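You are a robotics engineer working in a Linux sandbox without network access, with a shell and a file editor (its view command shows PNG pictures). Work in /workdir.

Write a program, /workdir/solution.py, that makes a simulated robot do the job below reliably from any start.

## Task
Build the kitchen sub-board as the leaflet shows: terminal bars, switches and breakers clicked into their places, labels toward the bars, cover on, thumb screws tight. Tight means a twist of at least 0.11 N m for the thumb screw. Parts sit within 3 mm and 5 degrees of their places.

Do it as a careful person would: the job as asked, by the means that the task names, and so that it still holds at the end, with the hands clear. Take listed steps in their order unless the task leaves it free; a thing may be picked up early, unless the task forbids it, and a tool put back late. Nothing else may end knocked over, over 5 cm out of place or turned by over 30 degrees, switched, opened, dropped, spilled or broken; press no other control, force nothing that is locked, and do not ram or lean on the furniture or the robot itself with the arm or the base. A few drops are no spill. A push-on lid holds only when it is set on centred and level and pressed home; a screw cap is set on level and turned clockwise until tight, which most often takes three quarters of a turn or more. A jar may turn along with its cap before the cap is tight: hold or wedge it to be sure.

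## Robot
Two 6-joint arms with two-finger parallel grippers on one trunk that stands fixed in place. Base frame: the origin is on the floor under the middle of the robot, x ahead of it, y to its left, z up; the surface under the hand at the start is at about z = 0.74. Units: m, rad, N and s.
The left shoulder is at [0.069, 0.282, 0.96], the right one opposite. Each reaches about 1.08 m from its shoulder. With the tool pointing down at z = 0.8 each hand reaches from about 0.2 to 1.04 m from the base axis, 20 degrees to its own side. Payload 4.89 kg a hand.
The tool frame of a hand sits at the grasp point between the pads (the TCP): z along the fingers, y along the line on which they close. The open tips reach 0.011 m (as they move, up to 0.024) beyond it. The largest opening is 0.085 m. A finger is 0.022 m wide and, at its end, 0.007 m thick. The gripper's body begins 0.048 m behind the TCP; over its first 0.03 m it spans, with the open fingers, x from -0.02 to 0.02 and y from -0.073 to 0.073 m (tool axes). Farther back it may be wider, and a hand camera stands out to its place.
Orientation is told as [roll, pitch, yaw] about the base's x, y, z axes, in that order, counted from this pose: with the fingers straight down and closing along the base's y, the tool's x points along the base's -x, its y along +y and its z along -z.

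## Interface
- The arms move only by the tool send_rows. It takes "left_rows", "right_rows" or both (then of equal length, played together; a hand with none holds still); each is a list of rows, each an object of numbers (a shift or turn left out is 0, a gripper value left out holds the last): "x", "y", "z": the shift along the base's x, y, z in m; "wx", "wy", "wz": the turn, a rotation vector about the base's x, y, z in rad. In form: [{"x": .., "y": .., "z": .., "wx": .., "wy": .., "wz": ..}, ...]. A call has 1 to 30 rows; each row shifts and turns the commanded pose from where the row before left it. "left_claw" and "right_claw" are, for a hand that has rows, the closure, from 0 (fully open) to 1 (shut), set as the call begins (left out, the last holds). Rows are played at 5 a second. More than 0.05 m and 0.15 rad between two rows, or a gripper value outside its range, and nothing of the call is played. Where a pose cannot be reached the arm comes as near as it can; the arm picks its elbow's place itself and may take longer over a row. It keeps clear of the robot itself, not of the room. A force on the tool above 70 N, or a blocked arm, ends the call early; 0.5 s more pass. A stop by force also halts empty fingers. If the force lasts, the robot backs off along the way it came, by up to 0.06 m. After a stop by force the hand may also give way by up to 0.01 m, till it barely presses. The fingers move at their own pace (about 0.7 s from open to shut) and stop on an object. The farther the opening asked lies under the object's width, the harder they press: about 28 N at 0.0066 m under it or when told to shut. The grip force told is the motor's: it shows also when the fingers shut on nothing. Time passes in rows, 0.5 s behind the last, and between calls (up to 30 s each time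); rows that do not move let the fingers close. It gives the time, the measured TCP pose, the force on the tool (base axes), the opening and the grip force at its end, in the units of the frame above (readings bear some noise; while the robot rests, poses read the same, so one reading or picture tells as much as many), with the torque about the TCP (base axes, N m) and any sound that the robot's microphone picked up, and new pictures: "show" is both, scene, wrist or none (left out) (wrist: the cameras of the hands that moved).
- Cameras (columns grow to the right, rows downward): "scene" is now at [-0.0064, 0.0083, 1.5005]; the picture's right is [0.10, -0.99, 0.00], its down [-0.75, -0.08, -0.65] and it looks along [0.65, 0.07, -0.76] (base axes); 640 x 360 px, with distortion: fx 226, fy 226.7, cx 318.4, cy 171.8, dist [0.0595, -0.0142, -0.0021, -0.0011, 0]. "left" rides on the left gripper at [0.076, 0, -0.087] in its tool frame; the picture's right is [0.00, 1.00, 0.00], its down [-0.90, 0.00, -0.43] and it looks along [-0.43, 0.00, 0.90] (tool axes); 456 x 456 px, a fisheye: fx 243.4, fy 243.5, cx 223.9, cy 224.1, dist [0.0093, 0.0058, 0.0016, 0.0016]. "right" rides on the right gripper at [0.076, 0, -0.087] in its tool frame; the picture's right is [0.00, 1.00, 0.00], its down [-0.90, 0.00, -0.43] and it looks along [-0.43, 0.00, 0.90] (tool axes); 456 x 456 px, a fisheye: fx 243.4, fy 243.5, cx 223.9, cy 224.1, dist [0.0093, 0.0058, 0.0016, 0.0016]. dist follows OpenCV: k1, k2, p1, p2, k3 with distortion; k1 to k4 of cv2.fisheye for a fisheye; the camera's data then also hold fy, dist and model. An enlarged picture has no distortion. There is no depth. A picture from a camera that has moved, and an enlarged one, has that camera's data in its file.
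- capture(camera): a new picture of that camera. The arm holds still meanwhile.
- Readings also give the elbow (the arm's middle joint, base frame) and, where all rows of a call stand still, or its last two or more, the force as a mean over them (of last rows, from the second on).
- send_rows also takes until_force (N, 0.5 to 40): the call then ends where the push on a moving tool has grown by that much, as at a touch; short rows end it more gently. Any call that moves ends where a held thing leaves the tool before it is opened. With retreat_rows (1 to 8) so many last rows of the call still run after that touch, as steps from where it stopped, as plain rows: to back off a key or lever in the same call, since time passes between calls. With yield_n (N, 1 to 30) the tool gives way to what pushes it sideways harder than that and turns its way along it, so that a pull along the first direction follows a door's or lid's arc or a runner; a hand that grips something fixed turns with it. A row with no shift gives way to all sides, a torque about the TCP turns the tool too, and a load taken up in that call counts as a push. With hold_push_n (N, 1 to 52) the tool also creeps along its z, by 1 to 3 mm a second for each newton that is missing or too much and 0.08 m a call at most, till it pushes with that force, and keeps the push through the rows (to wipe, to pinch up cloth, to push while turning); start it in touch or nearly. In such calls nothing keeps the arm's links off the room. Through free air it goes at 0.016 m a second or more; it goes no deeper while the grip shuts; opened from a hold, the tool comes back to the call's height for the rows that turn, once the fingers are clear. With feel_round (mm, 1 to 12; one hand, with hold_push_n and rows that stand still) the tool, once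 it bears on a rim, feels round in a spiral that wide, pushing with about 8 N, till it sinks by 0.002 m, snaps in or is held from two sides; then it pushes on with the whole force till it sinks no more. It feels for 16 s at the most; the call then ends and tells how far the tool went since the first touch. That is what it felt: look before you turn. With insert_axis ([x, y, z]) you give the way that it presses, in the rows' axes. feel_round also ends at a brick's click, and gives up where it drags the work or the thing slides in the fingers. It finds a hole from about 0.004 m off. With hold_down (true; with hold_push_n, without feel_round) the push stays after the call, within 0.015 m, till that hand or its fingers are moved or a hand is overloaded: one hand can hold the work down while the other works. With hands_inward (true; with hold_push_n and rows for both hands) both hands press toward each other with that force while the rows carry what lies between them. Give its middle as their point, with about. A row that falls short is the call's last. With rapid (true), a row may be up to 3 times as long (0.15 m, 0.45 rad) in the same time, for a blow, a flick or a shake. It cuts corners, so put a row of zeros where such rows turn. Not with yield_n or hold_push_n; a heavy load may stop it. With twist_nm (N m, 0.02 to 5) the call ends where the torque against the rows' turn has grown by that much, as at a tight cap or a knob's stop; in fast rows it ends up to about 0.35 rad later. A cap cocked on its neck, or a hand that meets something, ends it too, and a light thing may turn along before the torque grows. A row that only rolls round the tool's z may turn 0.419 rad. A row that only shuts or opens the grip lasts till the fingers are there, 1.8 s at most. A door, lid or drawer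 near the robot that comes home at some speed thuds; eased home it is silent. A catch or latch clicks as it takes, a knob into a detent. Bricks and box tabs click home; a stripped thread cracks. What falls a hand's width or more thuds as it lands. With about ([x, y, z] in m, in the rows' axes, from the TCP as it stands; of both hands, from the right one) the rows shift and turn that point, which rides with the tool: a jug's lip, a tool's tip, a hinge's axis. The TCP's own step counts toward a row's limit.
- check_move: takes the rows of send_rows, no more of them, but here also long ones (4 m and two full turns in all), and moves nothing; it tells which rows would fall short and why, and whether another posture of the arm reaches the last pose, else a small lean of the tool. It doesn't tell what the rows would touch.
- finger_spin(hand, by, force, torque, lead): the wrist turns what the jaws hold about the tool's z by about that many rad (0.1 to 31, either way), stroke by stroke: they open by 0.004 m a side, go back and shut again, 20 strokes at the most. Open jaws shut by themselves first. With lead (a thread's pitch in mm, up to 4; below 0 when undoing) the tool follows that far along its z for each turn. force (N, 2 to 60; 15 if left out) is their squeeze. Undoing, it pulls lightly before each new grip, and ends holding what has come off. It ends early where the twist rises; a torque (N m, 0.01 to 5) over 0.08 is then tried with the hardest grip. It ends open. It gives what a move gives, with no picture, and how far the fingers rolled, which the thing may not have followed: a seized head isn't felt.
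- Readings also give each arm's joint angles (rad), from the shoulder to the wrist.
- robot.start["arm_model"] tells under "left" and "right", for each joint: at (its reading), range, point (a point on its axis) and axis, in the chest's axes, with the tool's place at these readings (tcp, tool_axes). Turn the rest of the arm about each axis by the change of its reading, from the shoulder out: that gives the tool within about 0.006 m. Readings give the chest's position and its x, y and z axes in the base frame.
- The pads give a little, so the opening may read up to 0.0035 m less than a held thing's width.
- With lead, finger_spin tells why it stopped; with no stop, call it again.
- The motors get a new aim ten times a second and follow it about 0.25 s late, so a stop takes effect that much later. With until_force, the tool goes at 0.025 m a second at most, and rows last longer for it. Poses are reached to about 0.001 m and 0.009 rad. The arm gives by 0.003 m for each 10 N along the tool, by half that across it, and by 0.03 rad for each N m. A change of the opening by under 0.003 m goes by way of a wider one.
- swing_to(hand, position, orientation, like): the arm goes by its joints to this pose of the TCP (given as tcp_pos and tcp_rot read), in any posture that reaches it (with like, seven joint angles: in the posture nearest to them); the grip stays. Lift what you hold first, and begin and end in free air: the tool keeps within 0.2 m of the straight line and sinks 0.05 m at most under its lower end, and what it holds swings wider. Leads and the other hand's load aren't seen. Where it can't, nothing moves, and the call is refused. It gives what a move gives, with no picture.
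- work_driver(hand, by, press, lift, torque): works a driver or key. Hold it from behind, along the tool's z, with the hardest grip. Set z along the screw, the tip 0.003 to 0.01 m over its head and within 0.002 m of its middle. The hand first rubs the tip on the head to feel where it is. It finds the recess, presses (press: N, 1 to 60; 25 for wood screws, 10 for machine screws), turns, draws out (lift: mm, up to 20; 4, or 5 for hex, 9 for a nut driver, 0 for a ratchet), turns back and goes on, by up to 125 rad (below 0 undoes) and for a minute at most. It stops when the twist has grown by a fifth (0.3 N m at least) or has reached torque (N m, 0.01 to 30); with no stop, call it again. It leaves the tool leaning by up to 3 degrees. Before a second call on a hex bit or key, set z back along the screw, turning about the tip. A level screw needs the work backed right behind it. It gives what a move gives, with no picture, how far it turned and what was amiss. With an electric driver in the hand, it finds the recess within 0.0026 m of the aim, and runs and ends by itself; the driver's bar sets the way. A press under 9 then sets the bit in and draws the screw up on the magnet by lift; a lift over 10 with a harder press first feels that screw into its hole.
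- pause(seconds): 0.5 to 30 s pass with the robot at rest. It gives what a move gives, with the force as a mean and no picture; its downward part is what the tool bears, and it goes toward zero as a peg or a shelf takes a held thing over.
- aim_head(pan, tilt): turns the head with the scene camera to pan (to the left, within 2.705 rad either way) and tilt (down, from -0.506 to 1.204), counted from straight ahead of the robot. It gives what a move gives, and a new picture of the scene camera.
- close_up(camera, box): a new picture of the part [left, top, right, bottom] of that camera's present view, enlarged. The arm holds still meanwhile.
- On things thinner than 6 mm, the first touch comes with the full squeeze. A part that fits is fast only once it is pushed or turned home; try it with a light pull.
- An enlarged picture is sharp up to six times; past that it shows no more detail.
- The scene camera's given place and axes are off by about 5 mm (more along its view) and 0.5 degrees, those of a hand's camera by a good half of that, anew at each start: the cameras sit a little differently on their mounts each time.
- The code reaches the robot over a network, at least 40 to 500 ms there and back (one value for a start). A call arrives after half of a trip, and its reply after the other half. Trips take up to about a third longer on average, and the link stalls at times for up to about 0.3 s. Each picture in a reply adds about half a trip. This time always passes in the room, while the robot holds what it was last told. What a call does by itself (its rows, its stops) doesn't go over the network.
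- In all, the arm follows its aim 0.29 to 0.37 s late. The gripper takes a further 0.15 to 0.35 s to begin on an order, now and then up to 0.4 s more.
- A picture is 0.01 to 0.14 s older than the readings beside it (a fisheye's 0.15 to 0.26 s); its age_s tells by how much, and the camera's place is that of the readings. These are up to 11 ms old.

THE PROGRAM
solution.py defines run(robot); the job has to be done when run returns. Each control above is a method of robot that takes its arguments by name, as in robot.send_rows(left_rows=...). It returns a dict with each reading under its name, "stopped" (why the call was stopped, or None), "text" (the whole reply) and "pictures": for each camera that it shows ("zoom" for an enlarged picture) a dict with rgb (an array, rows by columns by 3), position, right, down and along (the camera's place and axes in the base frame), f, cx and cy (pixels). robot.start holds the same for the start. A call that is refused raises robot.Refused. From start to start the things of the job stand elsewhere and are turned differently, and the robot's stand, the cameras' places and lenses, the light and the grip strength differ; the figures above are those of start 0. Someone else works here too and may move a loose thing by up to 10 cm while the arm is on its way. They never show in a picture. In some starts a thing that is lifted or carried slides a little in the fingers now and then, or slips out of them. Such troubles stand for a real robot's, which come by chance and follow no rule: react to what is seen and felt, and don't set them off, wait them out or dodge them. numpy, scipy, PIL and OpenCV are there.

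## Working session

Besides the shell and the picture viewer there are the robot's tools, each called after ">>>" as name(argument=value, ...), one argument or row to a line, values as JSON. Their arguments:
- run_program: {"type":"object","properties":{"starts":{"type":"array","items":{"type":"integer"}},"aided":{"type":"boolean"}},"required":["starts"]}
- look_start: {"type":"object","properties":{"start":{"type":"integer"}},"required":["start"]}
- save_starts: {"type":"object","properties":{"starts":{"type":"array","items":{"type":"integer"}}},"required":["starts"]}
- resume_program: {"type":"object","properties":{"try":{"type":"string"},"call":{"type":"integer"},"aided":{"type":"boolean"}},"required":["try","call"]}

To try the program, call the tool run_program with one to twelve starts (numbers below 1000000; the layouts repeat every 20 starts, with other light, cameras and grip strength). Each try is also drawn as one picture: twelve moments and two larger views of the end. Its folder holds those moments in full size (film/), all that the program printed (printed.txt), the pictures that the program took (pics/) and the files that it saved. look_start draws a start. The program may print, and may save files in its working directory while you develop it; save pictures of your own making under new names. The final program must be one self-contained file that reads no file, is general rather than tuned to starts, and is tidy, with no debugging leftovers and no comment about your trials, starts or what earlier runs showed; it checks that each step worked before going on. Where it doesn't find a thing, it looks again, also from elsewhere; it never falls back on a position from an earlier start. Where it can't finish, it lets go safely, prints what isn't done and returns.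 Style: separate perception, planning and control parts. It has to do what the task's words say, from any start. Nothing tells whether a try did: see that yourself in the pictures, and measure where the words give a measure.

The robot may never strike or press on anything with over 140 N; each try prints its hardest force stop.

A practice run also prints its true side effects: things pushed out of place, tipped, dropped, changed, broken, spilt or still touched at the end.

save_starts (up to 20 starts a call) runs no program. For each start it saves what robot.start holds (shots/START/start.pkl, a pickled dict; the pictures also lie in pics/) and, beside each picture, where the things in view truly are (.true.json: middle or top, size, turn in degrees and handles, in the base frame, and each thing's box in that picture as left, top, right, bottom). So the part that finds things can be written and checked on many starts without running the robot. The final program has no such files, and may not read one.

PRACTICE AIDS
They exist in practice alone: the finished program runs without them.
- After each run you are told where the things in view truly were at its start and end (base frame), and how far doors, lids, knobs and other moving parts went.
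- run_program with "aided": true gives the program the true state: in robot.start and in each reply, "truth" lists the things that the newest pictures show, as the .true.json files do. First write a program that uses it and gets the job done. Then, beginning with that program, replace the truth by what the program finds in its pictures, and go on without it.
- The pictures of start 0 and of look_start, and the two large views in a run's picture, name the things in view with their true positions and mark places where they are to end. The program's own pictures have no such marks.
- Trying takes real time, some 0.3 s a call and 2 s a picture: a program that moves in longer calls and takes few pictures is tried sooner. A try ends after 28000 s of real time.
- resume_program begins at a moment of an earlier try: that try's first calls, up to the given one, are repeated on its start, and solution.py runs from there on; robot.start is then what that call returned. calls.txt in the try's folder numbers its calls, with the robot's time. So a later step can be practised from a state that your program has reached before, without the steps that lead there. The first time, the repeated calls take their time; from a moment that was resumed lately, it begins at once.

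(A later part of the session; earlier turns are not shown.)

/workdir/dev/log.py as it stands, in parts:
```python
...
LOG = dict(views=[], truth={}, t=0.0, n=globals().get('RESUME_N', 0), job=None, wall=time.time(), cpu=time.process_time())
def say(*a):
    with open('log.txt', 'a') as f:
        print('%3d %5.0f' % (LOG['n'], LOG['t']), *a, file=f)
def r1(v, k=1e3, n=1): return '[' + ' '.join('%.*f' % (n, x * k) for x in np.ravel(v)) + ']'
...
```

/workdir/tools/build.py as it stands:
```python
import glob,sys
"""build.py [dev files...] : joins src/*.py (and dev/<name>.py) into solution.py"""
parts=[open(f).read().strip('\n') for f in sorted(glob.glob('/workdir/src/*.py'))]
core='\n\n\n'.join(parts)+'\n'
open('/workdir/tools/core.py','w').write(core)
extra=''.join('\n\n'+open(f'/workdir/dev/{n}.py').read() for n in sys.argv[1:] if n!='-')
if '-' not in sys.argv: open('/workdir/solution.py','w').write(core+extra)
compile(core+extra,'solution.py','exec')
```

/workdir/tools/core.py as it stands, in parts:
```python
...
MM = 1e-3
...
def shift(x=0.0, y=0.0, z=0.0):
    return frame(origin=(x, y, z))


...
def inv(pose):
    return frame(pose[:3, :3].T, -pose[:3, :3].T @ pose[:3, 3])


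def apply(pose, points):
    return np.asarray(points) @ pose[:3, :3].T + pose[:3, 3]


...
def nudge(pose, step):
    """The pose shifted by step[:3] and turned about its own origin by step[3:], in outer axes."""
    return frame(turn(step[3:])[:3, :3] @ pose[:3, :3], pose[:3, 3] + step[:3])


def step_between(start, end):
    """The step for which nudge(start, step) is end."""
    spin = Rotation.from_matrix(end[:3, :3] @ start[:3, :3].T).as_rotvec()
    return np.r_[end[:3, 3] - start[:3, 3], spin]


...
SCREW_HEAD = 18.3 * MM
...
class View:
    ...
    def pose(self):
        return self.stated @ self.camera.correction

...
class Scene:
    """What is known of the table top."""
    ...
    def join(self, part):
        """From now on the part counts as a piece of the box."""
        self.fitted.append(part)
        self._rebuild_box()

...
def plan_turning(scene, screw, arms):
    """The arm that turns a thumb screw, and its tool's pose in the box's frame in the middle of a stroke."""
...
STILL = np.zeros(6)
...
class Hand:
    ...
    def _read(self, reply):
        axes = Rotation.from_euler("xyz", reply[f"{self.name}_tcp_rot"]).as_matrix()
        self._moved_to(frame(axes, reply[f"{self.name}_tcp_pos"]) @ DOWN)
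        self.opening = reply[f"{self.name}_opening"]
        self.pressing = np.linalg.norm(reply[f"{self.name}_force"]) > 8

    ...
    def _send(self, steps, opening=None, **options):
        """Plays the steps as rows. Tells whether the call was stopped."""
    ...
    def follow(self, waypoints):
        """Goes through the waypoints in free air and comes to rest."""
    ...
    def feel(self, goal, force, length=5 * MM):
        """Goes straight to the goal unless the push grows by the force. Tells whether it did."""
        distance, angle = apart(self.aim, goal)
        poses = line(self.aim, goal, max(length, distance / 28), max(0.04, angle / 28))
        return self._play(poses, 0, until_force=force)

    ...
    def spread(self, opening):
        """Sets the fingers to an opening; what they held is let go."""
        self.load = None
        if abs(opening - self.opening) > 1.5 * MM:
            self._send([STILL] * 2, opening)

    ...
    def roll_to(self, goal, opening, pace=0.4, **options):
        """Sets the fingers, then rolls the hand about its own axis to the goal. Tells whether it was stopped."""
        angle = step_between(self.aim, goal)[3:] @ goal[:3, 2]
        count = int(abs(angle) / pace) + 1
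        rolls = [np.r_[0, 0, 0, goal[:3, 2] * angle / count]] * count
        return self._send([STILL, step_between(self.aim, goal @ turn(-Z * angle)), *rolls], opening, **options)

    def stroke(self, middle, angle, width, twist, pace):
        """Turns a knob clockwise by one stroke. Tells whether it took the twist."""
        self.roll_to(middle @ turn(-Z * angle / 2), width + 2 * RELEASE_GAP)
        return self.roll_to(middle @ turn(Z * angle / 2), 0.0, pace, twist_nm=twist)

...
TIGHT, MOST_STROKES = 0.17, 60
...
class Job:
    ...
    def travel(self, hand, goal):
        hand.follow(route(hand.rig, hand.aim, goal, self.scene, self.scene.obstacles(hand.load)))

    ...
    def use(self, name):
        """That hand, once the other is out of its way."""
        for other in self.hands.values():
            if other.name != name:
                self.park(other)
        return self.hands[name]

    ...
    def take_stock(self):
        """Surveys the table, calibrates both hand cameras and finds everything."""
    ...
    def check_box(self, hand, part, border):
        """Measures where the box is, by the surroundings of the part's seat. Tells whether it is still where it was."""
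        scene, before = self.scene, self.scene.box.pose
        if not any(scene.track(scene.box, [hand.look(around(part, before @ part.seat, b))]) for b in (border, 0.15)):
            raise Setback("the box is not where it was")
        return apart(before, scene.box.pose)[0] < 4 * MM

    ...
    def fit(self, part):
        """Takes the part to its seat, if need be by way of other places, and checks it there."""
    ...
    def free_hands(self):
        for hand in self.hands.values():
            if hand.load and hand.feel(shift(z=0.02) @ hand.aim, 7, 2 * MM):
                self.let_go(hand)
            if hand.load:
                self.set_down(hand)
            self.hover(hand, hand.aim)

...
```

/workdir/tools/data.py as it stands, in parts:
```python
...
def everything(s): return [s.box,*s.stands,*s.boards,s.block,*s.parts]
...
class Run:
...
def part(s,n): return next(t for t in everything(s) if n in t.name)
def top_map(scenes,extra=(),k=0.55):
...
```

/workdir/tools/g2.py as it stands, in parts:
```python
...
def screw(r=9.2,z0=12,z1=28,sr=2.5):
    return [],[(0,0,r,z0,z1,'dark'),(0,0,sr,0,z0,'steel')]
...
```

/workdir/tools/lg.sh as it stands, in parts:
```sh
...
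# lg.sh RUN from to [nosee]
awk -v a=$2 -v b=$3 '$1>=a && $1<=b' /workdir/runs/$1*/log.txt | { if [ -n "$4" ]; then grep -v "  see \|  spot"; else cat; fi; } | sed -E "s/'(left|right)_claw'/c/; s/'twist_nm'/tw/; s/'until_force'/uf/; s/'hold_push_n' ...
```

```bash
cd /workdir; grep ' P ' runs/026_start613/log.txt | cut -c1-150 | sed -E 's/^ *[0-9]+ +[0-9]+ P //; s/ F\[.*\] w/ w/; s/, \[0\.[0-9]+, 0.827\]//; s/ box [-0-9.]+//; s/step //; s/hand //' | paste - - | head -60; for r in 606 613; do grep "twist_nm" runs/026_start$r/log.txt | tail -14 | sed -E "s/'(left|right)_claw'/c/; s/ +/ /g" | cut -c1-150; done; grep -l "'by'" runs/*/log.txt; tail -qn1 runs/026*/log.txt
```

```text
top (-124.0)	start (-124.0) [-0.04 0.00 -0.02] w23.5
close at 34.6 (-124.0) [0.04 0.03] w18.9	close at 23.2 (-124.0) [-0.06 -0.07] w18.9
close at 11.5 (-124.0) [-0.03 0.04] w18.7	close at 0.3 (-124.0) [0.02 0.08] w18.6
close at -11.2 (-124.0) [-0.03 -0.07] w18.7	opened (-124.0)
0.03 -1.4 (-125.0) Tz 0.13 [-0.04 0.02] w18.9 	0.03 -3.3 (-127.0) Tz 0.05 [0.03 0.01] w18.9 
0.03 -4.8 (-128.0) Tz 0.11 [0.04 -0.07] w18.9 	0.03 -6.6 (-130.0) Tz 0.13 [0.11 0.01] w18.9 
0.03 -8.4 (-131.0) Tz 0.14 [0.01 0.08] w18.9 	-0.03 -7.2 (-130.0) Tz -0.10 [0.02 0.02] w18.9 
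-0.03 -5.2 (-129.0) Tz 0.00 [-0.06 -0.03] w18.9 	-0.03 -3.7 (-127.0) Tz -0.09 [-0.03 0.09] w18.9 
-0.03 -1.8 (-126.0) Tz -0.14 [0.05 0.02] w18.9 	-0.03 -0.2 (-125.0) Tz 0.01 [0.08 0.07] w18.9 
-0.03 1.5 (-123.0) Tz 0.01 [0.06 -0.06] w18.9 	-0.03 3.4 (-122.0) Tz -0.04 [-0.02 0.06] w18.9 
-0.03 5.1 (-120.0) Tz 0.01 [-0.03 0.05] w18.9 	-0.06 8.8 (-117.0) Tz 0.00 [-0.04 -0.03] w18.9 
-0.06 12.0 (-114.0) Tz -0.06 [-0.01 0.06] w18.9 	-0.06 15.7 (-110.0) Tz -0.05 [-0.01 -0.02] w18.9 
-0.06 19.0 (-107.0) Tz 0.05 [0.01 0.05] w18.9 	-0.06 22.2 (-104.0) Tz -0.03 [-0.02 0.00] w18.9 
-0.06 25.7 (-101.0) Tz -0.01 [0.01 0.01] w18.9 	0.06 22.6 (-104.0) Tz -0.02 [-0.02 0.03] w18.9 
0.06 19.1 (-107.0) Tz 0.02 [-0.02 0.04] w18.9 	0.06 15.8 (-111.0) Tz 0.04 [0.01 0.03] w18.9 
0.06 12.1 (-114.0) Tz 0.11 [-0.03 0.05] w18.9 	0.03 10.6 (-116.0) Tz 0.04 [-0.01 0.05] w18.9 
0.03 8.9 (-118.0) Tz 0.04 [-0.03 0.10] w18.9 	0.03 6.9 (-120.0) Tz 0.07 [-0.01 0.06] w18.9 
0.03 5.5 (-121.0) Tz 0.09 [0.00 -0.01] w18.9 	0.03 3.5 (-123.0) Tz 0.03 [0.09 0.08] w18.9 
0.03 1.9 (-125.0) Tz 0.08 [0.05 0.09] w18.9 	0.03 0.1 (-127.0) Tz 0.02 [0.03 -0.02] w18.9 
0.03 -1.3 (-128.0) Tz 0.12 [0.11 0.01] w18.9 	0.06 -4.9 (-132.0) Tz 0.17 [0.06 0.05] w18.9 
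0.06 -8.2 (-134.0) Tz 0.15 [0.01 0.03] w18.9 	0.06 -11.8 (-137.0) Tz 0.12 [0.00 0.08] w18.9 
0.06 -15.0 (-138.0) Tz 0.15 [0.05 0.01] w18.9 	0.06 -18.6 (-138.0) Tz 0.05 [0.02 0.08] w18.9 
0.06 -22.3 (-138.0) Tz -0.03 [0.00 -0.07] w18.9 	end (-138.0)
top (132.0)	start (132.0) [0.03 0.04 -0.02] w23.7
close at 34.4 (132.0) [-0.03 -0.04] w18.8	close at 23.1 (132.0) [0.13 0.05] w18.5
close at 11.3 (132.0) [0.03 0.04] w18.9	close at -0.1 (132.0) [-0.04 -0.04] w18.5
close at -11.5 (132.0) [0.06 0.07] w18.7	opened (132.0)
0.03 -1.7 (131.0) Tz 0.07 [0.01 -0.06] w18.5 	0.03 -3.2 (130.0) Tz 0.03 [0.02 0.02] w18.5 
0.03 -4.9 (129.0) Tz 0.11 [-0.02 0.02] w18.5 	0.03 -6.4 (128.0) Tz 0.24 [0.10 0.03] w18.5 
0.03 -8.4 (127.0) Tz 0.09 [0.09 0.15] w18.5 	-0.03 -7.1 (127.0) Tz -0.10 [0.02 0.00] w18.5 
-0.03 -5.5 (128.0) Tz -0.11 [-0.03 -0.03] w18.5 	-0.03 -3.6 (130.0) Tz -0.07 [0.01 0.02] w18.5 
-0.03 -2.0 (131.0) Tz -0.12 [-0.03 0.03] w18.5 	-0.03 -0.1 (133.0) Tz -0.07 [0.04 -0.02] w18.5 
-0.03 1.4 (134.0) Tz -0.08 [0.05 -0.02] w18.5 	-0.03 3.5 (136.0) Tz -0.07 [-0.04 0.03] w18.5 
-0.03 5.1 (138.0) Tz -0.09 [0.01 -0.02] w18.5 	-0.06 8.6 (141.0) Tz -0.05 [0.06 -0.03] w18.5 
-0.06 12.1 (145.0) Tz -0.02 [0.00 0.02] w18.5 	-0.06 15.6 (148.0) Tz -0.05 [0.02 -0.02] w18.5 
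-0.06 19.0 (152.0) Tz -0.08 [0.00 -0.02] w18.5 	-0.06 22.3 (155.0) Tz -0.07 [-0.03 -0.02] w18.5 
-0.06 25.7 (159.0) Tz 0.00 [0.03 0.02] w18.5 	0.06 22.5 (155.0) Tz 0.03 [0.02 0.01] w18.5 
0.06 19.1 (152.0) Tz 0.01 [0.02 0.00] w18.5 	0.06 15.7 (149.0) Tz 0.06 [-0.05 -0.03] w18.5 
0.06 12.3 (145.0) Tz -0.01 [-0.03 0.01] w18.5 	0.03 10.4 (143.0) Tz -0.01 [-0.03 -0.03] w18.5 
0.03 8.9 (142.0) Tz -0.02 [-0.02 0.04] w18.5 	0.03 7.0 (140.0) Tz 0.02 [0.03 0.00] w18.5 
0.03 5.3 (139.0) Tz 0.03 [0.01 0.01] w18.5 	0.03 3.5 (137.0) Tz 0.07 [0.00 0.02] w18.5 
0.03 2.0 (136.0) Tz 0.08 [0.05 -0.02] w18.5 	0.03 -0.0 (134.0) Tz 0.03 [-0.01 0.04] w18.5 
0.03 -1.4 (133.0) Tz 0.05 [0.05 0.08] w18.5 	0.06 -5.0 (130.0) Tz 0.07 [0.02 0.00] w18.5 
0.06 -8.5 (127.0) Tz 0.07 [0.03 -0.02] w18.5 	0.06 -11.8 (124.0) Tz 0.12 [0.08 0.08] w18.5 
0.06 -15.0 (121.0) Tz 0.17 [0.08 0.08] w18.5 	0.06 -18.6 (119.0) Tz 0.17 [0.06 0.11] w18.5 
0.06 -22.1 (117.0) Tz 0.13 [0.09 0.09] w18.9 	end (116.0)
455 1201 r 10 {'twist_nm': 0.17, c: 1.0} [557.4 -20.6 839.7] F [3 -1 -1] Tz 0.01 w18.7 g36 
457 1207 r 10 {'twist_nm': 0.17, c: 1.0} [557.4 -20.4 838.3] F [4 -0 1] Tz 0.03 w18.2 g36 
459 1213 r 10 {'twist_nm': 0.17, c: 1.0} [557.4 -20.7 840.0] F [4 -2 0] Tz 0.03 w18.3 g35 
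461 1219 r 10 {'twist_nm': 0.17, c: 1.0} [557.2 -20.8 839.5] F [4 -1 0] Tz 0.04 w18.6 g36 
463 1225 r 10 {'twist_nm': 0.17, c: 1.0} [557.2 -21.1 839.1] F [3 -1 -0] Tz 0.03 w18.7 g36 
465 1231 r 10 {'twist_nm': 0.17, c: 1.0} [557.2 -20.8 839.2] F [3 -1 0] Tz 0.04 w18.6 g36 
467 1237 r 10 {'twist_nm': 0.17, c: 1.0} [557.5 -20.7 839.7] F [0 -2 0] Tz -0.02 w18.8 g36 
469 1242 r 10 {'twist_nm': 0.17, c: 1.0} [556.6 -21.5 839.6] F [2 -3 0] Tz 0.02 w18.9 g36 
471 1249 r 10 {'twist_nm': 0.17, c: 1.0} [557.1 -21.0 840.2] F [3 -3 2] Tz 0.03 w18.3 g36 
473 1256 r 10 {'twist_nm': 0.17, c: 1.0} [557.5 -20.6 839.0] F [4 0 -2] Tz 0.03 w18.3 g36 
475 1264 r 10 {'twist_nm': 0.17, c: 1.0} [557.1 -20.8 838.9] F [4 -2 -0] Tz 0.02 w18.9 g35 
477 1269 r 10 {'twist_nm': 0.17, c: 1.0} [556.0 -20.7 838.8] F [-0 -0 0] Tz -0.22 w18.5 g36 6: the torque grew by the amount asked; 
479 1273 r 11 {'twist_nm': 0.17, c: 1.0} [556.2 -20.8 840.5] F [-2 -0 -0] Tz -0.19 w18.8 g36 4: the torque grew by the amount asked; 
481 1277 r 11 {'twist_nm': 0.17, c: 1.0} [556.3 -21.1 839.5] F [-1 -1 0] Tz -0.21 w18.4 g35 4: the torque grew by the amount asked; 
422 1060 l 10 {'twist_nm': 0.17, c: 1.0} [456.8 82.2 839.9] F [-2 -3 0] Tz 0.02 w18.8 g36 
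424 1066 l 10 {'twist_nm': 0.17, c: 1.0} [457.4 81.5 838.8] F [-1 -3 -1] Tz 0.02 w18.9 g36 
426 1072 l 10 {'twist_nm': 0.17, c: 1.0} [457.5 81.3 839.4] F [-2 -4 0] Tz 0.02 w18.9 g36 
428 1078 l 10 {'twist_nm': 0.17, c: 1.0} [457.7 81.1 839.3] F [2 -7 -0] Tz 0.05 w19.0 g36 
430 1084 l 10 {'twist_nm': 0.17, c: 1.0} [457.2 81.8 839.1] F [3 -6 0] Tz 0.01 w19.1 g35 
432 1090 l 10 {'twist_nm': 0.17, c: 1.0} [457.0 82.5 840.1] F [-1 -6 -0] Tz 0.00 w18.5 g36 
434 1096 l 10 {'twist_nm': 0.17, c: 1.0} [457.1 81.7 839.8] F [-1 -6 -1] Tz 0.06 w18.5 g36 
436 1103 l 10 {'twist_nm': 0.17, c: 1.0} [457.1 82.0 838.8] F [-0 -4 -4] Tz 0.03 w18.8 g36 
438 1108 l 10 {'twist_nm': 0.17, c: 1.0} [457.2 82.0 839.7] F [-1 -4 -1] Tz 0.03 w19.0 g36 
440 1114 l 10 {'twist_nm': 0.17, c: 1.0} [456.9 82.0 839.7] F [-1 -4 0] Tz 0.06 w18.5 g36 
442 1120 l 10 {'twist_nm': 0.17, c: 1.0} [457.2 82.1 839.4] F [1 -4 0] Tz 0.02 w18.9 g36 
444 1125 l 10 {'twist_nm': 0.17, c: 1.0} [457.4 83.3 839.7] F [0 -1 1] Tz -0.11 w18.7 g36 5: the torque grew by the amount asked; 
446 1129 l 11 {'twist_nm': 0.17, c: 1.0} [457.0 83.1 839.6] F [1 1 0] Tz -0.20 w18.3 g36 4: the torque grew by the amount asked; 
448 1132 l 11 {'twist_nm': 0.17, c: 1.0} [456.5 82.7 839.5] F [-0 1 1] Tz -0.09 w18.2 g36 4: the torque grew by the amount asked; 
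978  2505 cpu 1710 wall 6780
1320  4298 cpu 3664 wall 10927
620  1806 cpu 338 wall 3208
1044  3521 cpu 3121 wall 9861
1233  3714 cpu 2386 wall 8819
1141  4633 cpu 5984 wall 13467
586  1608 cpu 297 wall 2937
1014  3868 cpu 4053 wall 11147
492  1238 cpu 409 wall 2562
755  2013 cpu 1216 wall 5137
```

```bash
cd /workdir; cat > dev/scr.py <<'E'
def _yaw(hand, screw):
    o = hand.robot.capture(camera=hand.name)
    m = apply(LOG['job'].scene.box.pose @ screw.seat, (0, 0, 0))
    ts = LOG['truth'].get('thumb screw') or []
    t = min(ts, key=lambda t: np.hypot(*(m[:2] - t['centre'][:2]))) if ts else None
    return '%s' % (((t['yaw'], t['foot_top_z'][1]) if t and np.hypot(*(m[:2] - t['centre'][:2])) < 0.02 else None),)
def _tighten(self, screw):
    scene, box = self.scene, self.scene.box
    arm, tool = plan_turning(scene, screw, [hand.arm for hand in self.hands.values()])
    hand = self.use(arm.name); n = hand.name; op = SCREW_HEAD + 5 * MM
    for height in (0.09, 0.025):
        self.travel(hand, shift(z=height) @ box.pose @ tool); hand.spread(op); self.check_box(hand, screw, 0.07)
    grip = box.pose @ tool; hand.feel(grip, 4)
    ang = lambda: 'hand %.1f' % np.degrees(step_between(grip, hand.pose)[5])
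    def spin(**k):
        o = hand.robot.finger_spin(hand=n, **k); hand._read(o); hand.aim = hand.pose
        say('P spin', k, ang(), _yaw(hand, screw), r1(hand.pose[:3, 3] - grip[:3, 3]), 'T', o['t'], o.get('stopped'), o.get('heard'), '|', ' / '.join(l for l in o['text'].split('\n') if not l.startswith(('left_', 'right_', 'chest', 'head', 't:')))[:420])
        hand.follow([nudge(hand.pose, np.r_[grip[:3, 3] - hand.pose[:3, 3], 0, 0, 0])]); hand.roll_to(grip, op)
    say('P before', _yaw(hand, screw))
    spin(by=0.6, lead=0.8); spin(by=0.6, lead=0.8, torque=0.15)
    for k in range(30):
        if hand.stroke(grip, 2.4, SCREW_HEAD, 0.17, 0.25): break
    else: say('P never tight', _yaw(hand, screw)); return
    say('P first stop after', k, _yaw(hand, screw))
    for _ in range(2): say('P slow', hand.stroke(grip, 0.35, SCREW_HEAD, TIGHT, 0.04), _yaw(hand, screw))
    def steps(ds):
        out = []
        for d in ds:
            o = hand.robot._r.send_rows(**{n + '_rows': [dict(wz=-d)]}); hand._read(o); out.append('%.0f:%.2f%s' % (np.degrees(step_between(grip, hand.pose)[5]), o[n + '_wrist_torque'][2], o.get('heard') or ''))
        hand.aim = hand.pose; say('P steps', ' '.join(out), _yaw(hand, screw))
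    hand.roll_to(grip, op); hand._send([STILL] * 2, 0.0)
    steps([-0.04] * 8); steps([-0.04] * 10); steps([0.04] * 10); steps([0.04] * 8)
    hand.roll_to(grip, op); hand._send([STILL] * 2, 0.0); steps([-0.1] * 5); hand.roll_to(grip, op)
    for tq in (0.12, 0.12, 0.16, 0.2, 0.2, 0.3, 0.3): spin(by=0.7, lead=0.8, torque=tq)
    for _ in range(3):
        hand.roll_to(grip, op); hand._send([STILL] * 2, 0.0); steps([0.04] * 8)
    hand.roll_to(grip, op)
    for tq in (0.5, 1.0, 1.0): spin(by=0.7, lead=0.8, torque=tq)
    hand.roll_to(grip, op); hand._send([STILL] * 2, 0.0); steps([-0.04] * 10); steps([-0.04] * 10); steps([-0.04] * 10)
    hand.roll_to(grip, op); hand.follow([shift(z=0.03) @ hand.aim])
def _build(self):
    self.take_stock(); s = self.scene.parts[-2]
    for _ in range(3):
        try: self.fit(s); break
        except Setback: self.free_hands()
    _tighten(self, s)
Job.build = _build
E
python tools/build.py log scr
```

```text
(no output)
```

>>> run_program(
  starts=[613,614],
  aided=true,
)

```text
start 613: the program ran to its end; ended at 749 s after 302 calls; force stops 0; side effects: none; picture: runs/027_start613/film.png
truly, at the start (base frame, m): sub-board back box middle [0.553, 0.068, 0.775], turned 179.0 degrees; sub-board cover middle [0.496, 0.415, 0.775], turned -62.0 degrees; red main switch middle [0.589, -0.137, 0.787], turned 71.0 degrees; grey trip switch middle [0.801, -0.299, 0.778], turned 0.0 degrees; purple hob breaker middle [0.555, -0.235, 0.787], turned -90.0 degrees; orange oven breaker middle [0.695, -0.173, 0.787], turned -90.0 degrees; teal socket breaker middle [0.555, -0.297, 0.787], turned -90.0 degrees; yellow light breaker middle [0.695, -0.235, 0.787], turned -90.0 degrees; blue terminal bar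 middle [0.425, 0.226, 0.752], turned -13.0 degrees; green terminal bar middle [0.715, 0.28, 0.761], turned 77.0 degrees; thumb screw middle [0.674, 0.441, 0.763], turned -64.0 degrees; thumb screw middle [0.524, 0.233, 0.754], turned 176.0 degrees; sub-board parts board middle [0.625, -0.235, 0.744], turned -90.0 degrees; sub-board parts board middle [0.625, 0.375, 0.753], turned -90.0 degrees; sub-board leaflet middle [0.92, 0.036, 0.873], turned -87.0 degrees; brown spares box tuck flap middle [0.86, -0.518, 0.741], turned to -0.0 degrees (shut 90.0, open 0.0)
truly, at the end (base frame, m): sub-board back box middle [0.552, 0.068, 0.775], turned 179.0 degrees; sub-board cover middle [0.496, 0.415, 0.775], turned -62.0 degrees; red main switch middle [0.589, -0.137, 0.787], turned 71.0 degrees; grey trip switch middle [0.801, -0.299, 0.778], turned 0.0 degrees; purple hob breaker middle [0.555, -0.235, 0.787], turned -90.0 degrees; orange oven breaker middle [0.695, -0.173, 0.787], turned -90.0 degrees; teal socket breaker middle [0.555, -0.297, 0.787], turned -90.0 degrees; yellow light breaker middle [0.695, -0.235, 0.787], turned -90.0 degrees; blue terminal bar middle [0.425, 0.226, 0.752], turned -13.0 degrees; green terminal bar middle [0.715, 0.28, 0.761], turned 77.0 degrees; thumb screw middle [0.674, 0.441, 0.763], turned -64.0 degrees; thumb screw middle [0.648, 0.081, 0.814], turned -148.0 degrees; blue hinge carton middle [0.53, -0.78, 0.749], turned 86.0 degrees; brown spares box left inner wall middle [0.651, -0.805, 0.741], turned to 0.0 degrees (shut 90.0, open 0.0)
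truly, parts that move: brown spares box tuck flap turns from 90 (shut) to 0 (open) degrees: -0 at the start, -0 to -0 on the way, -0 at the end; brown spares box left inner wall turns from 90 (shut) to 0 (open) degrees: 0 at the start, 0 to 0 on the way, 0 at the end; brown spares box lid turns from 90 (shut) to 0 (open) degrees: -0 at the start, -0 to -0 on the way, -0 at the end; brown spares box left lid wing turns from 90 (shut) to 0 (open) degrees: 0 at the start, 0 to 0 on the way, 0 at the end
Not done: fitting the blue terminal bar; fitting the green terminal bar; fitting the main switch; fitting the trip switch; fitting the hob breaker; fitting the oven breaker; fitting the socket breaker; fitting the light breaker; fitting the cover; fitting the second thumb screw; tightening the first thumb screw; tightening the second thumb screw

start 614: the program ran to its end; ended at 843 s after 305 calls; force stops 0; side effects: none; picture: runs/027_start614/film.png
truly, at the start (base frame, m): sub-board back box middle [0.647, 0.126, 0.775], turned -88.0 degrees; sub-board cover middle [0.487, 0.453, 0.775], turned -77.0 degrees; red main switch middle [0.728, -0.373, 0.778], turned -46.0 degrees; grey trip switch middle [0.514, 0.102, 0.778], turned 2.0 degrees; purple hob breaker middle [0.539, -0.206, 0.787], turned -90.0 degrees; orange oven breaker middle [0.679, -0.143, 0.787], turned -90.0 degrees; teal socket breaker middle [0.54, -0.268, 0.787], turned -90.0 degrees; yellow light breaker middle [0.679, -0.205, 0.787], turned -90.0 degrees; blue terminal bar middle [0.8, 0.537, 0.752], turned -122.0 degrees; green terminal bar middle [0.728, 0.596, 0.752], turned -92.0 degrees; thumb screw middle [0.725, 0.352, 0.763], turned 34.0 degrees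; thumb screw middle [0.634, 0.427, 0.763], turned 162.0 degrees; sub-board parts board middle [0.609, -0.206, 0.744], turned -90.0 degrees; sub-board parts board middle [0.615, 0.416, 0.753], turned -89.0 degrees; sub-board leaflet middle [0.904, 0.052, 0.873], turned -89.0 degrees
truly, at the end (base frame, m): sub-board back box middle [0.647, 0.127, 0.775], turned -88.0 degrees; sub-board cover middle [0.487, 0.453, 0.775], turned -77.0 degrees; red main switch middle [0.728, -0.373, 0.778], turned -46.0 degrees; grey trip switch middle [0.514, 0.102, 0.778], turned 2.0 degrees; purple hob breaker middle [0.539, -0.206, 0.787], turned -90.0 degrees; orange oven breaker middle [0.679, -0.143, 0.787], turned -90.0 degrees; teal socket breaker middle [0.54, -0.268, 0.787], turned -90.0 degrees; yellow light breaker middle [0.679, -0.205, 0.787], turned -90.0 degrees; blue terminal bar middle [0.8, 0.537, 0.752], turned -122.0 degrees; green terminal bar middle [0.728, 0.596, 0.752], turned -92.0 degrees; thumb screw middle [0.725, 0.352, 0.763], turned 34.0 degrees; thumb screw middle [0.63, 0.223, 0.814], turned -156.0 degrees; blue hinge carton middle [0.53, -0.73, 0.749], turned 86.0 degrees; brown spares box left inner wall middle [0.651, -0.755, 0.741], turned to 0.0 degrees (shut 90.0, open 0.0)
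truly, parts that move: brown spares box left inner wall turns from 90 (shut) to 0 (open) degrees: 0 at the start, 0 to 0 on the way, 0 at the end; brown spares box tuck flap turns from 90 (shut) to 0 (open) degrees: -0 at the start, -0 to -0 on the way, -0 at the end; brown spares box lid turns from 90 (shut) to 0 (open) degrees: -0 at the start, -0 to -0 on the way, -0 at the end; brown spares box left lid wing turns from 90 (shut) to 0 (open) degrees: 0 at the start, 0 to 0 on the way, 0 at the end; brown spares box left back ear turns from 90 (shut) to 0 (open) degrees: 0 at the start, 0 to 0 on the way, 0 at the end
Not done: fitting the blue terminal bar; fitting the green terminal bar; fitting the main switch; fitting the trip switch; fitting the hob breaker; fitting the oven breaker; fitting the socket breaker; fitting the light breaker; fitting the cover; fitting the second thumb screw; tightening the first thumb screw; tightening the second thumb screw
```

```bash
cd /workdir; for r in runs/027*; do grep -h ' P \|!!\|Error' $r/log.txt | cut -c1-620 | sed -E 's/^ *[0-9]+ +([0-9]+) P /\1 /'; done
```

```text
323 before (145.0, 0.832)
330 spin {'by': 0.6, 'lead': 0.8} hand -34.4 (110.0, 0.832) [0.4 -0.5 -0.1] T 329.5 None None | fingers rolled: 0.593 / strokes: 1
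340 spin {'by': 0.6, 'lead': 0.8, 'torque': 0.15} hand -34.6 (76.0, 0.832) [-0.4 0.3 0.1] T 339.6 None None | fingers rolled: 0.593 / strokes: 1
453 first stop after 15 (150.0, 0.827)
458 slow False (145.0, 0.827)
462 slow True (146.0, 0.827)
466 steps 2:-0.12 5:-0.06 7:-0.17 9:-0.13 12:-0.13 14:-0.08 16:-0.07 18:-0.12 (163.0, 0.827)
466 steps 21:-0.05 23:-0.05 26:-0.05 28:-0.02 30:-0.04 32:-0.04 35:-0.02 37:-0.05 39:-0.07 41:-0.03 (-174.0, 0.828)
466 steps 39:0.02 37:0.04 35:-0.01 32:0.05 30:-0.01 28:0.00 26:0.00 23:0.05 21:0.05 19:0.09 (163.0, 0.827)
466 steps 17:0.11 14:0.09 12:0.11 10:0.15 7:0.15 5:0.15 3:0.16 1:0.15 (145.0, 0.827)
506 steps 5:-0.09 11:-0.12 17:-0.06 22:-0.06 28:-0.06 (173.0, 0.828)
527 spin {'by': 0.7, 'lead': 0.8, 'torque': 0.12} hand -21.7 (149.0, 0.827) [0.0 -0.0 -0.4] T 526.6 the twist at the wrist rose to the torque asked for None | fingers rolled: 0.279 / strokes: 2 / stopped: the twist at the wrist rose to the torque asked for
542 spin {'by': 0.7, 'lead': 0.8, 'torque': 0.12} hand -1.5 (148.0, 0.827) [0.1 -0.1 -0.2] T 541.9 the twist at the wrist rose to the torque asked for None | fingers rolled: 0.017 / strokes: 2 / stopped: the twist at the wrist rose to the torque asked for
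558 spin {'by': 0.7, 'lead': 0.8, 'torque': 0.16} hand -8.3 (147.0, 0.827) [0.1 -0.1 0.0] T 558.0 the twist at the wrist rose to the torque asked for None | fingers rolled: 0.0 / strokes: 2 / stopped: the twist at the wrist rose to the torque asked for
574 spin {'by': 0.7, 'lead': 0.8, 'torque': 0.2} hand -7.0 (149.0, 0.827) [0.1 0.2 0.2] T 573.9 the twist at the wrist rose to the torque asked for None | fingers rolled: 0.017 / strokes: 2 / stopped: the twist at the wrist rose to the torque asked for
590 spin {'by': 0.7, 'lead': 0.8, 'torque': 0.2} hand -9.5 (147.0, 0.827) [0.2 0.2 -0.5] T 589.9 the twist at the wrist rose to the torque asked for None | fingers rolled: 0.017 / strokes: 2 / stopped: the twist at the wrist rose to the torque asked for
607 spin {'by': 0.7, 'lead': 0.8, 'torque': 0.3} hand -22.8 (148.0, 0.827) [0.1 -0.1 0.8] T 606.7 the twist at the wrist rose to the torque asked for None | fingers rolled: 0.367 / strokes: 2 / stopped: the twist at the wrist rose to the torque asked for
624 spin {'by': 0.7, 'lead': 0.8, 'torque': 0.3} hand -22.8 (147.0, 0.827) [0.1 0.1 0.9] T 623.9 the twist at the wrist rose to the torque asked for None | fingers rolled: 0.122 / strokes: 2 / stopped: the twist at the wrist rose to the torque asked for
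631 steps -2:0.20 -4:0.30 -6:0.26 -9:0.14 -11:0.17 -14:0.15 -15:0.18 -18:0.20 (145.0, 0.827)
643 steps -2:0.15 -5:0.26 -7:0.13 -9:0.22 -12:0.14 -14:0.18 -16:0.18 -18:0.22 (145.0, 0.827)
656 steps -2:0.27 -4:0.24 -7:0.13 -9:0.20 -12:0.17 -14:0.14 -16:0.19 -18:0.28 (145.0, 0.827)
676 spin {'by': 0.7, 'lead': 0.8, 'torque': 0.5} hand -40.8 (145.0, 0.827) [0.1 -0.3 0.1] T 676.1 None None | fingers rolled: 0.698 / strokes: 1
686 spin {'by': 0.7, 'lead': 0.8, 'torque': 1.0} hand -39.8 (145.0, 0.827) [0.5 -0.3 0.6] T 686.5 None None | fingers rolled: 0.698 / strokes: 1
697 spin {'by': 0.7, 'lead': 0.8, 'torque': 1.0} hand -40.2 (145.0, 0.827) [0.2 -0.2 0.0] T 697.3 None None | fingers rolled: 0.698 / strokes: 1
704 steps 2:-0.12 5:-0.19 7:-0.13 9:-0.13 11:-0.12 14:-0.11 16:-0.09 18:-0.07 21:-0.05 23:-0.03 (166.0, 0.828)
704 steps 25:-0.05 27:-0.06 30:0.01 32:-0.01 34:0.05 37:0.00 39:0.00 41:-0.01 44:-0.01 46:-0.02 (-172.0, 0.828)
704 steps 48:-0.03 51:-0.06 53:-0.02 55:-0.05 57:-0.03 60:-0.02 62:-0.04 64:-0.04 66:-0.01 69:-0.04 (-148.0, 0.828)
394 before (137.0, 0.832)
401 spin {'by': 0.6, 'lead': 0.8} hand -34.1 (103.0, 0.832) [0.4 -0.2 0.4] T 401.1 None None | fingers rolled: 0.593 / strokes: 1
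412 spin {'by': 0.6, 'lead': 0.8, 'torque': 0.15} hand -34.5 (69.0, 0.832) [-0.6 0.5 0.1] T 411.9 None None | fingers rolled: 0.593 / strokes: 1
528 first stop after 15 (139.0, 0.827)
534 slow True (137.0, 0.827)
540 slow True (138.0, 0.827)
544 steps 3:-0.14 5:-0.10 7:-0.14 9:-0.08 12:-0.14 14:-0.11 16:-0.08 19:-0.09 (155.0, 0.827)
544 steps 21:-0.05 24:-0.05 26:-0.02 28:-0.03 30:0.00 33:-0.02 35:-0.05 37:0.02 39:0.01 42:0.00 (177.0, 0.828)
544 steps 40:0.04 37:0.02 35:0.01 33:0.04 31:0.04 28:0.05 26:0.07 24:0.04 21:0.03 19:0.11 (155.0, 0.827)
544 steps 17:0.08 15:0.11 12:0.05 10:0.04 8:0.08 5:0.16 3:0.15 1:0.12 (137.0, 0.827)
591 steps 5:-0.15 11:-0.15 17:-0.08 23:-0.04 28:-0.04 (165.0, 0.828)
613 spin {'by': 0.7, 'lead': 0.8, 'torque': 0.12} hand -23.0 (141.0, 0.827) [0.1 0.4 -0.6] T 613.0 the twist at the wrist rose to the torque asked for None | fingers rolled: 0.262 / strokes: 2 / stopped: the twist at the wrist rose to the torque asked for
630 spin {'by': 0.7, 'lead': 0.8, 'torque': 0.12} hand -5.8 (140.0, 0.827) [-0.2 -0.4 0.2] T 629.9 the twist at the wrist rose to the torque asked for None | fingers rolled: 0.017 / strokes: 2 / stopped: the twist at the wrist rose to the torque asked for
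647 spin {'by': 0.7, 'lead': 0.8, 'torque': 0.16} hand -4.1 (137.0, 0.827) [-0.2 0.1 0.2] T 646.9 the twist at the wrist rose to the torque asked for None | fingers rolled: 0.0 / strokes: 2 / stopped: the twist at the wrist rose to the torque asked for
664 spin {'by': 0.7, 'lead': 0.8, 'torque': 0.2} hand -2.7 (137.0, 0.827) [-0.2 0.0 0.2] T 664.1 the twist at the wrist rose to the torque asked for None | fingers rolled: 0.017 / strokes: 2 / stopped: the twist at the wrist rose to the torque asked for
681 spin {'by': 0.7, 'lead': 0.8, 'torque': 0.2} hand -2.6 (137.0, 0.827) [-0.2 -0.2 0.3] T 680.6 the twist at the wrist rose to the torque asked for None | fingers rolled: 0.0 / strokes: 2 / stopped: the twist at the wrist rose to the torque asked for
693 spin {'by': 0.7, 'lead': 0.8, 'torque': 0.3} hand -39.9 (137.0, 0.827) [-0.2 0.0 0.2] T 693.4 None None | fingers rolled: 0.698 / strokes: 1
712 spin {'by': 0.7, 'lead': 0.8, 'torque': 0.3} hand -35.3 (137.0, 0.827) [-0.1 0.0 -0.6] T 712.4 the twist at the wrist rose to the torque asked for None | fingers rolled: 0.454 / strokes: 2 / stopped: the twist at the wrist rose to the torque asked for
720 steps -2:0.24 -4:0.27 -6:0.30 -8:0.22 -11:0.22 -13:0.19 -15:0.18 -18:0.19 (137.0, 0.827)
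733 steps -2:0.24 -4:0.23 -7:0.18 -9:0.29 -11:0.23 -14:0.24 -16:0.19 -18:0.12 (137.0, 0.827)
747 steps -2:0.22 -4:0.23 -7:0.22 -9:0.19 -12:0.23 -14:0.15 -16:0.19 -19:0.15 (137.0, 0.827)
766 spin {'by': 0.7, 'lead': 0.8, 'torque': 0.5} hand -40.2 (137.0, 0.827) [-0.2 0.0 -0.4] T 766.4 None None | fingers rolled: 0.698 / strokes: 1
777 spin {'by': 0.7, 'lead': 0.8, 'torque': 1.0} hand -40.3 (137.0, 0.827) [0.2 0.3 0.5] T 777.4 None None | fingers rolled: 0.698 / strokes: 1
788 spin {'by': 0.7, 'lead': 0.8, 'torque': 1.0} hand -40.0 (137.0, 0.827) [-0.4 -0.6 -0.4] T 788.1 None None | fingers rolled: 0.698 / strokes: 1
796 steps 2:-0.12 4:-0.15 7:-0.09 9:-0.15 11:-0.15 14:-0.12 16:-0.07 18:-0.13 21:-0.08 23:-0.04 (158.0, 0.828)
796 steps 25:-0.01 27:-0.04 30:-0.01 32:-0.04 34:0.00 36:-0.03 39:-0.02 41:-0.03 44:-0.06 46:-0.04 (-179.0, 0.828)
796 steps 48:-0.01 50:-0.01 53:-0.02 55:-0.01 57:-0.02 59:-0.03 62:-0.04 64:-0.03 66:-0.04 69:-0.05 (-156.0, 0.828)
```

```bash
cd /workdir/tools; export OMP_NUM_THREADS=1 OPENBLAS_NUM_THREADS=1; for r in 601 614 619; do grep '!!' ../runs/026_start$r/log.txt | cut -c1-90 | tr '\n' ';'; echo; done; cat > t2.py <<'E'
from data import *
def at(R,n):
    k=max(j for j in R.L['states'] if j<=n); st=R.L['states'][k][1]; s=Scene(); s.table_z=st['table_z']
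    for t in everything(s): t.pose=st['poses'][t.name]
    for p in s.parts:
        if p.name in st['fitted']: s.join(p)
    return s
if __name__=='__main__':
    S=[]
    for r,name in ((601,'green'),(614,'green'),(619,'first thumb')):
        R=Run('../runs/026_start%d'%r); n=int(next(l for l in open(R.d+'/log.txt') if 'no way to grasp' in l).split()[0])
        s=at(R,n); p=part(s,name); S.append(s); print(r,n,p.middle*1e3,apply(inv(s.box.pose),p.middle)*1e3,(inv(s.box.pose)@p.pose)[:3,:3].T.ravel())
    top_map(S)
E
python t2.py
```

```text
 88   303 !! DROP green terminal bar [612 142 878]; 90   306 !! insert dropped on purpose;121   385 !! first_transfer there is no way to grasp it;145   470 !! first_transfer there is no way to grasp it;169   557 !! first_transfer there is no way to grasp it;169   557 !! SKIP green terminal bar;221   704 !! DROP trip switch [572 16 904];223   708 !! insert dropped on purpose;307   922 !! check_load it does not sit in the fingers as it should;389  1134 !! DROP hob breaker [631 13 901];391  1137 !! insert dropped on purpose;522  1482 !! DROP socket breaker [638 100 904];524  1486 !! insert dropped on purpose;650  1780 !! DROP first thumb screw [542 62 878];652  1784 !! insert dropped on purpose;817  2098 !! insert it does not go into its seat;899  2251 !! push_home it slipped in the fingers;977  2491 !! route there is no free way;977  2491 !! SKIP first thumb screw;
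 71   343 !! DROP blue terminal bar [665 178 878]; 73   347 !! insert dropped on purpose;133   540 !! DROP green terminal bar [716 14 877];135   544 !! insert dropped on purpose;169   645 !! first_transfer there is no way to grasp it;194   746 !! first_transfer there is no way to grasp it;218   847 !! first_transfer there is no way to grasp it;218   847 !! SKIP green terminal bar;231   912 !! DROP main switch [652 155 904];233   916 !! insert dropped on purpose;365  1238 !! insert it slipped in the fingers;455  1483 !! DROP cover [639 94 893];457  1486 !! insert dropped on purpose;589  2003 !! find the main switch is not to be found;703  2480 !! find the main switch is not to be found;805  2935 !! find the main switch is not to be found;917  3442 !! find the main switch is not to be found;1013  3833 !! find the main switch is not to be found;1013  3833 !! SKIP blue terminal bar;
 96   339 !! DROP green terminal bar [475 209 876]; 98   342 !! insert dropped on purpose;241   682 !! insert it slipped in the fingers;287   796 !! DROP oven breaker [520 231 902];289   799 !! insert dropped on purpose;354   968 !! insert it slipped in the fingers;400  1084 !! DROP socket breaker [606 210 902];402  1087 !! insert dropped on purpose;472  1273 !! DROP light breaker [570 230 902];474  1276 !! insert dropped on purpose;517  1409 !! insert it slipped in the fingers;581  1573 !! insert it slipped in the fingers;672  1747 !! DROP first thumb screw [504 69 877];674  1750 !! insert dropped on purpose;707  1818 !! first_transfer there is no way to grasp it;730  1898 !! first_transfer there is no way to grasp it;754  1979 !! first_transfer there is no way to grasp it;754  1979 !! SKIP first thumb screw;
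601 121 [532.76 185.18 746.1 ] [-14.12 141.14   6.18] [ 0.25  0.97 -0.02 -0.04  0.03  1.    0.97 -0.24  0.04]
614 169 [616.   -58.2  745.63] [184.24 -36.24   5.54] [-0.24 -0.97 -0.02 -0.96  0.23  0.13 -0.12  0.05 -0.99]
619 707 [542.35  25.49 753.84] [-141.17  -38.35   12.62] [ 0.33 -0.94  0.   -0.94 -0.33  0.   -0.   -0.   -1.  ]
```

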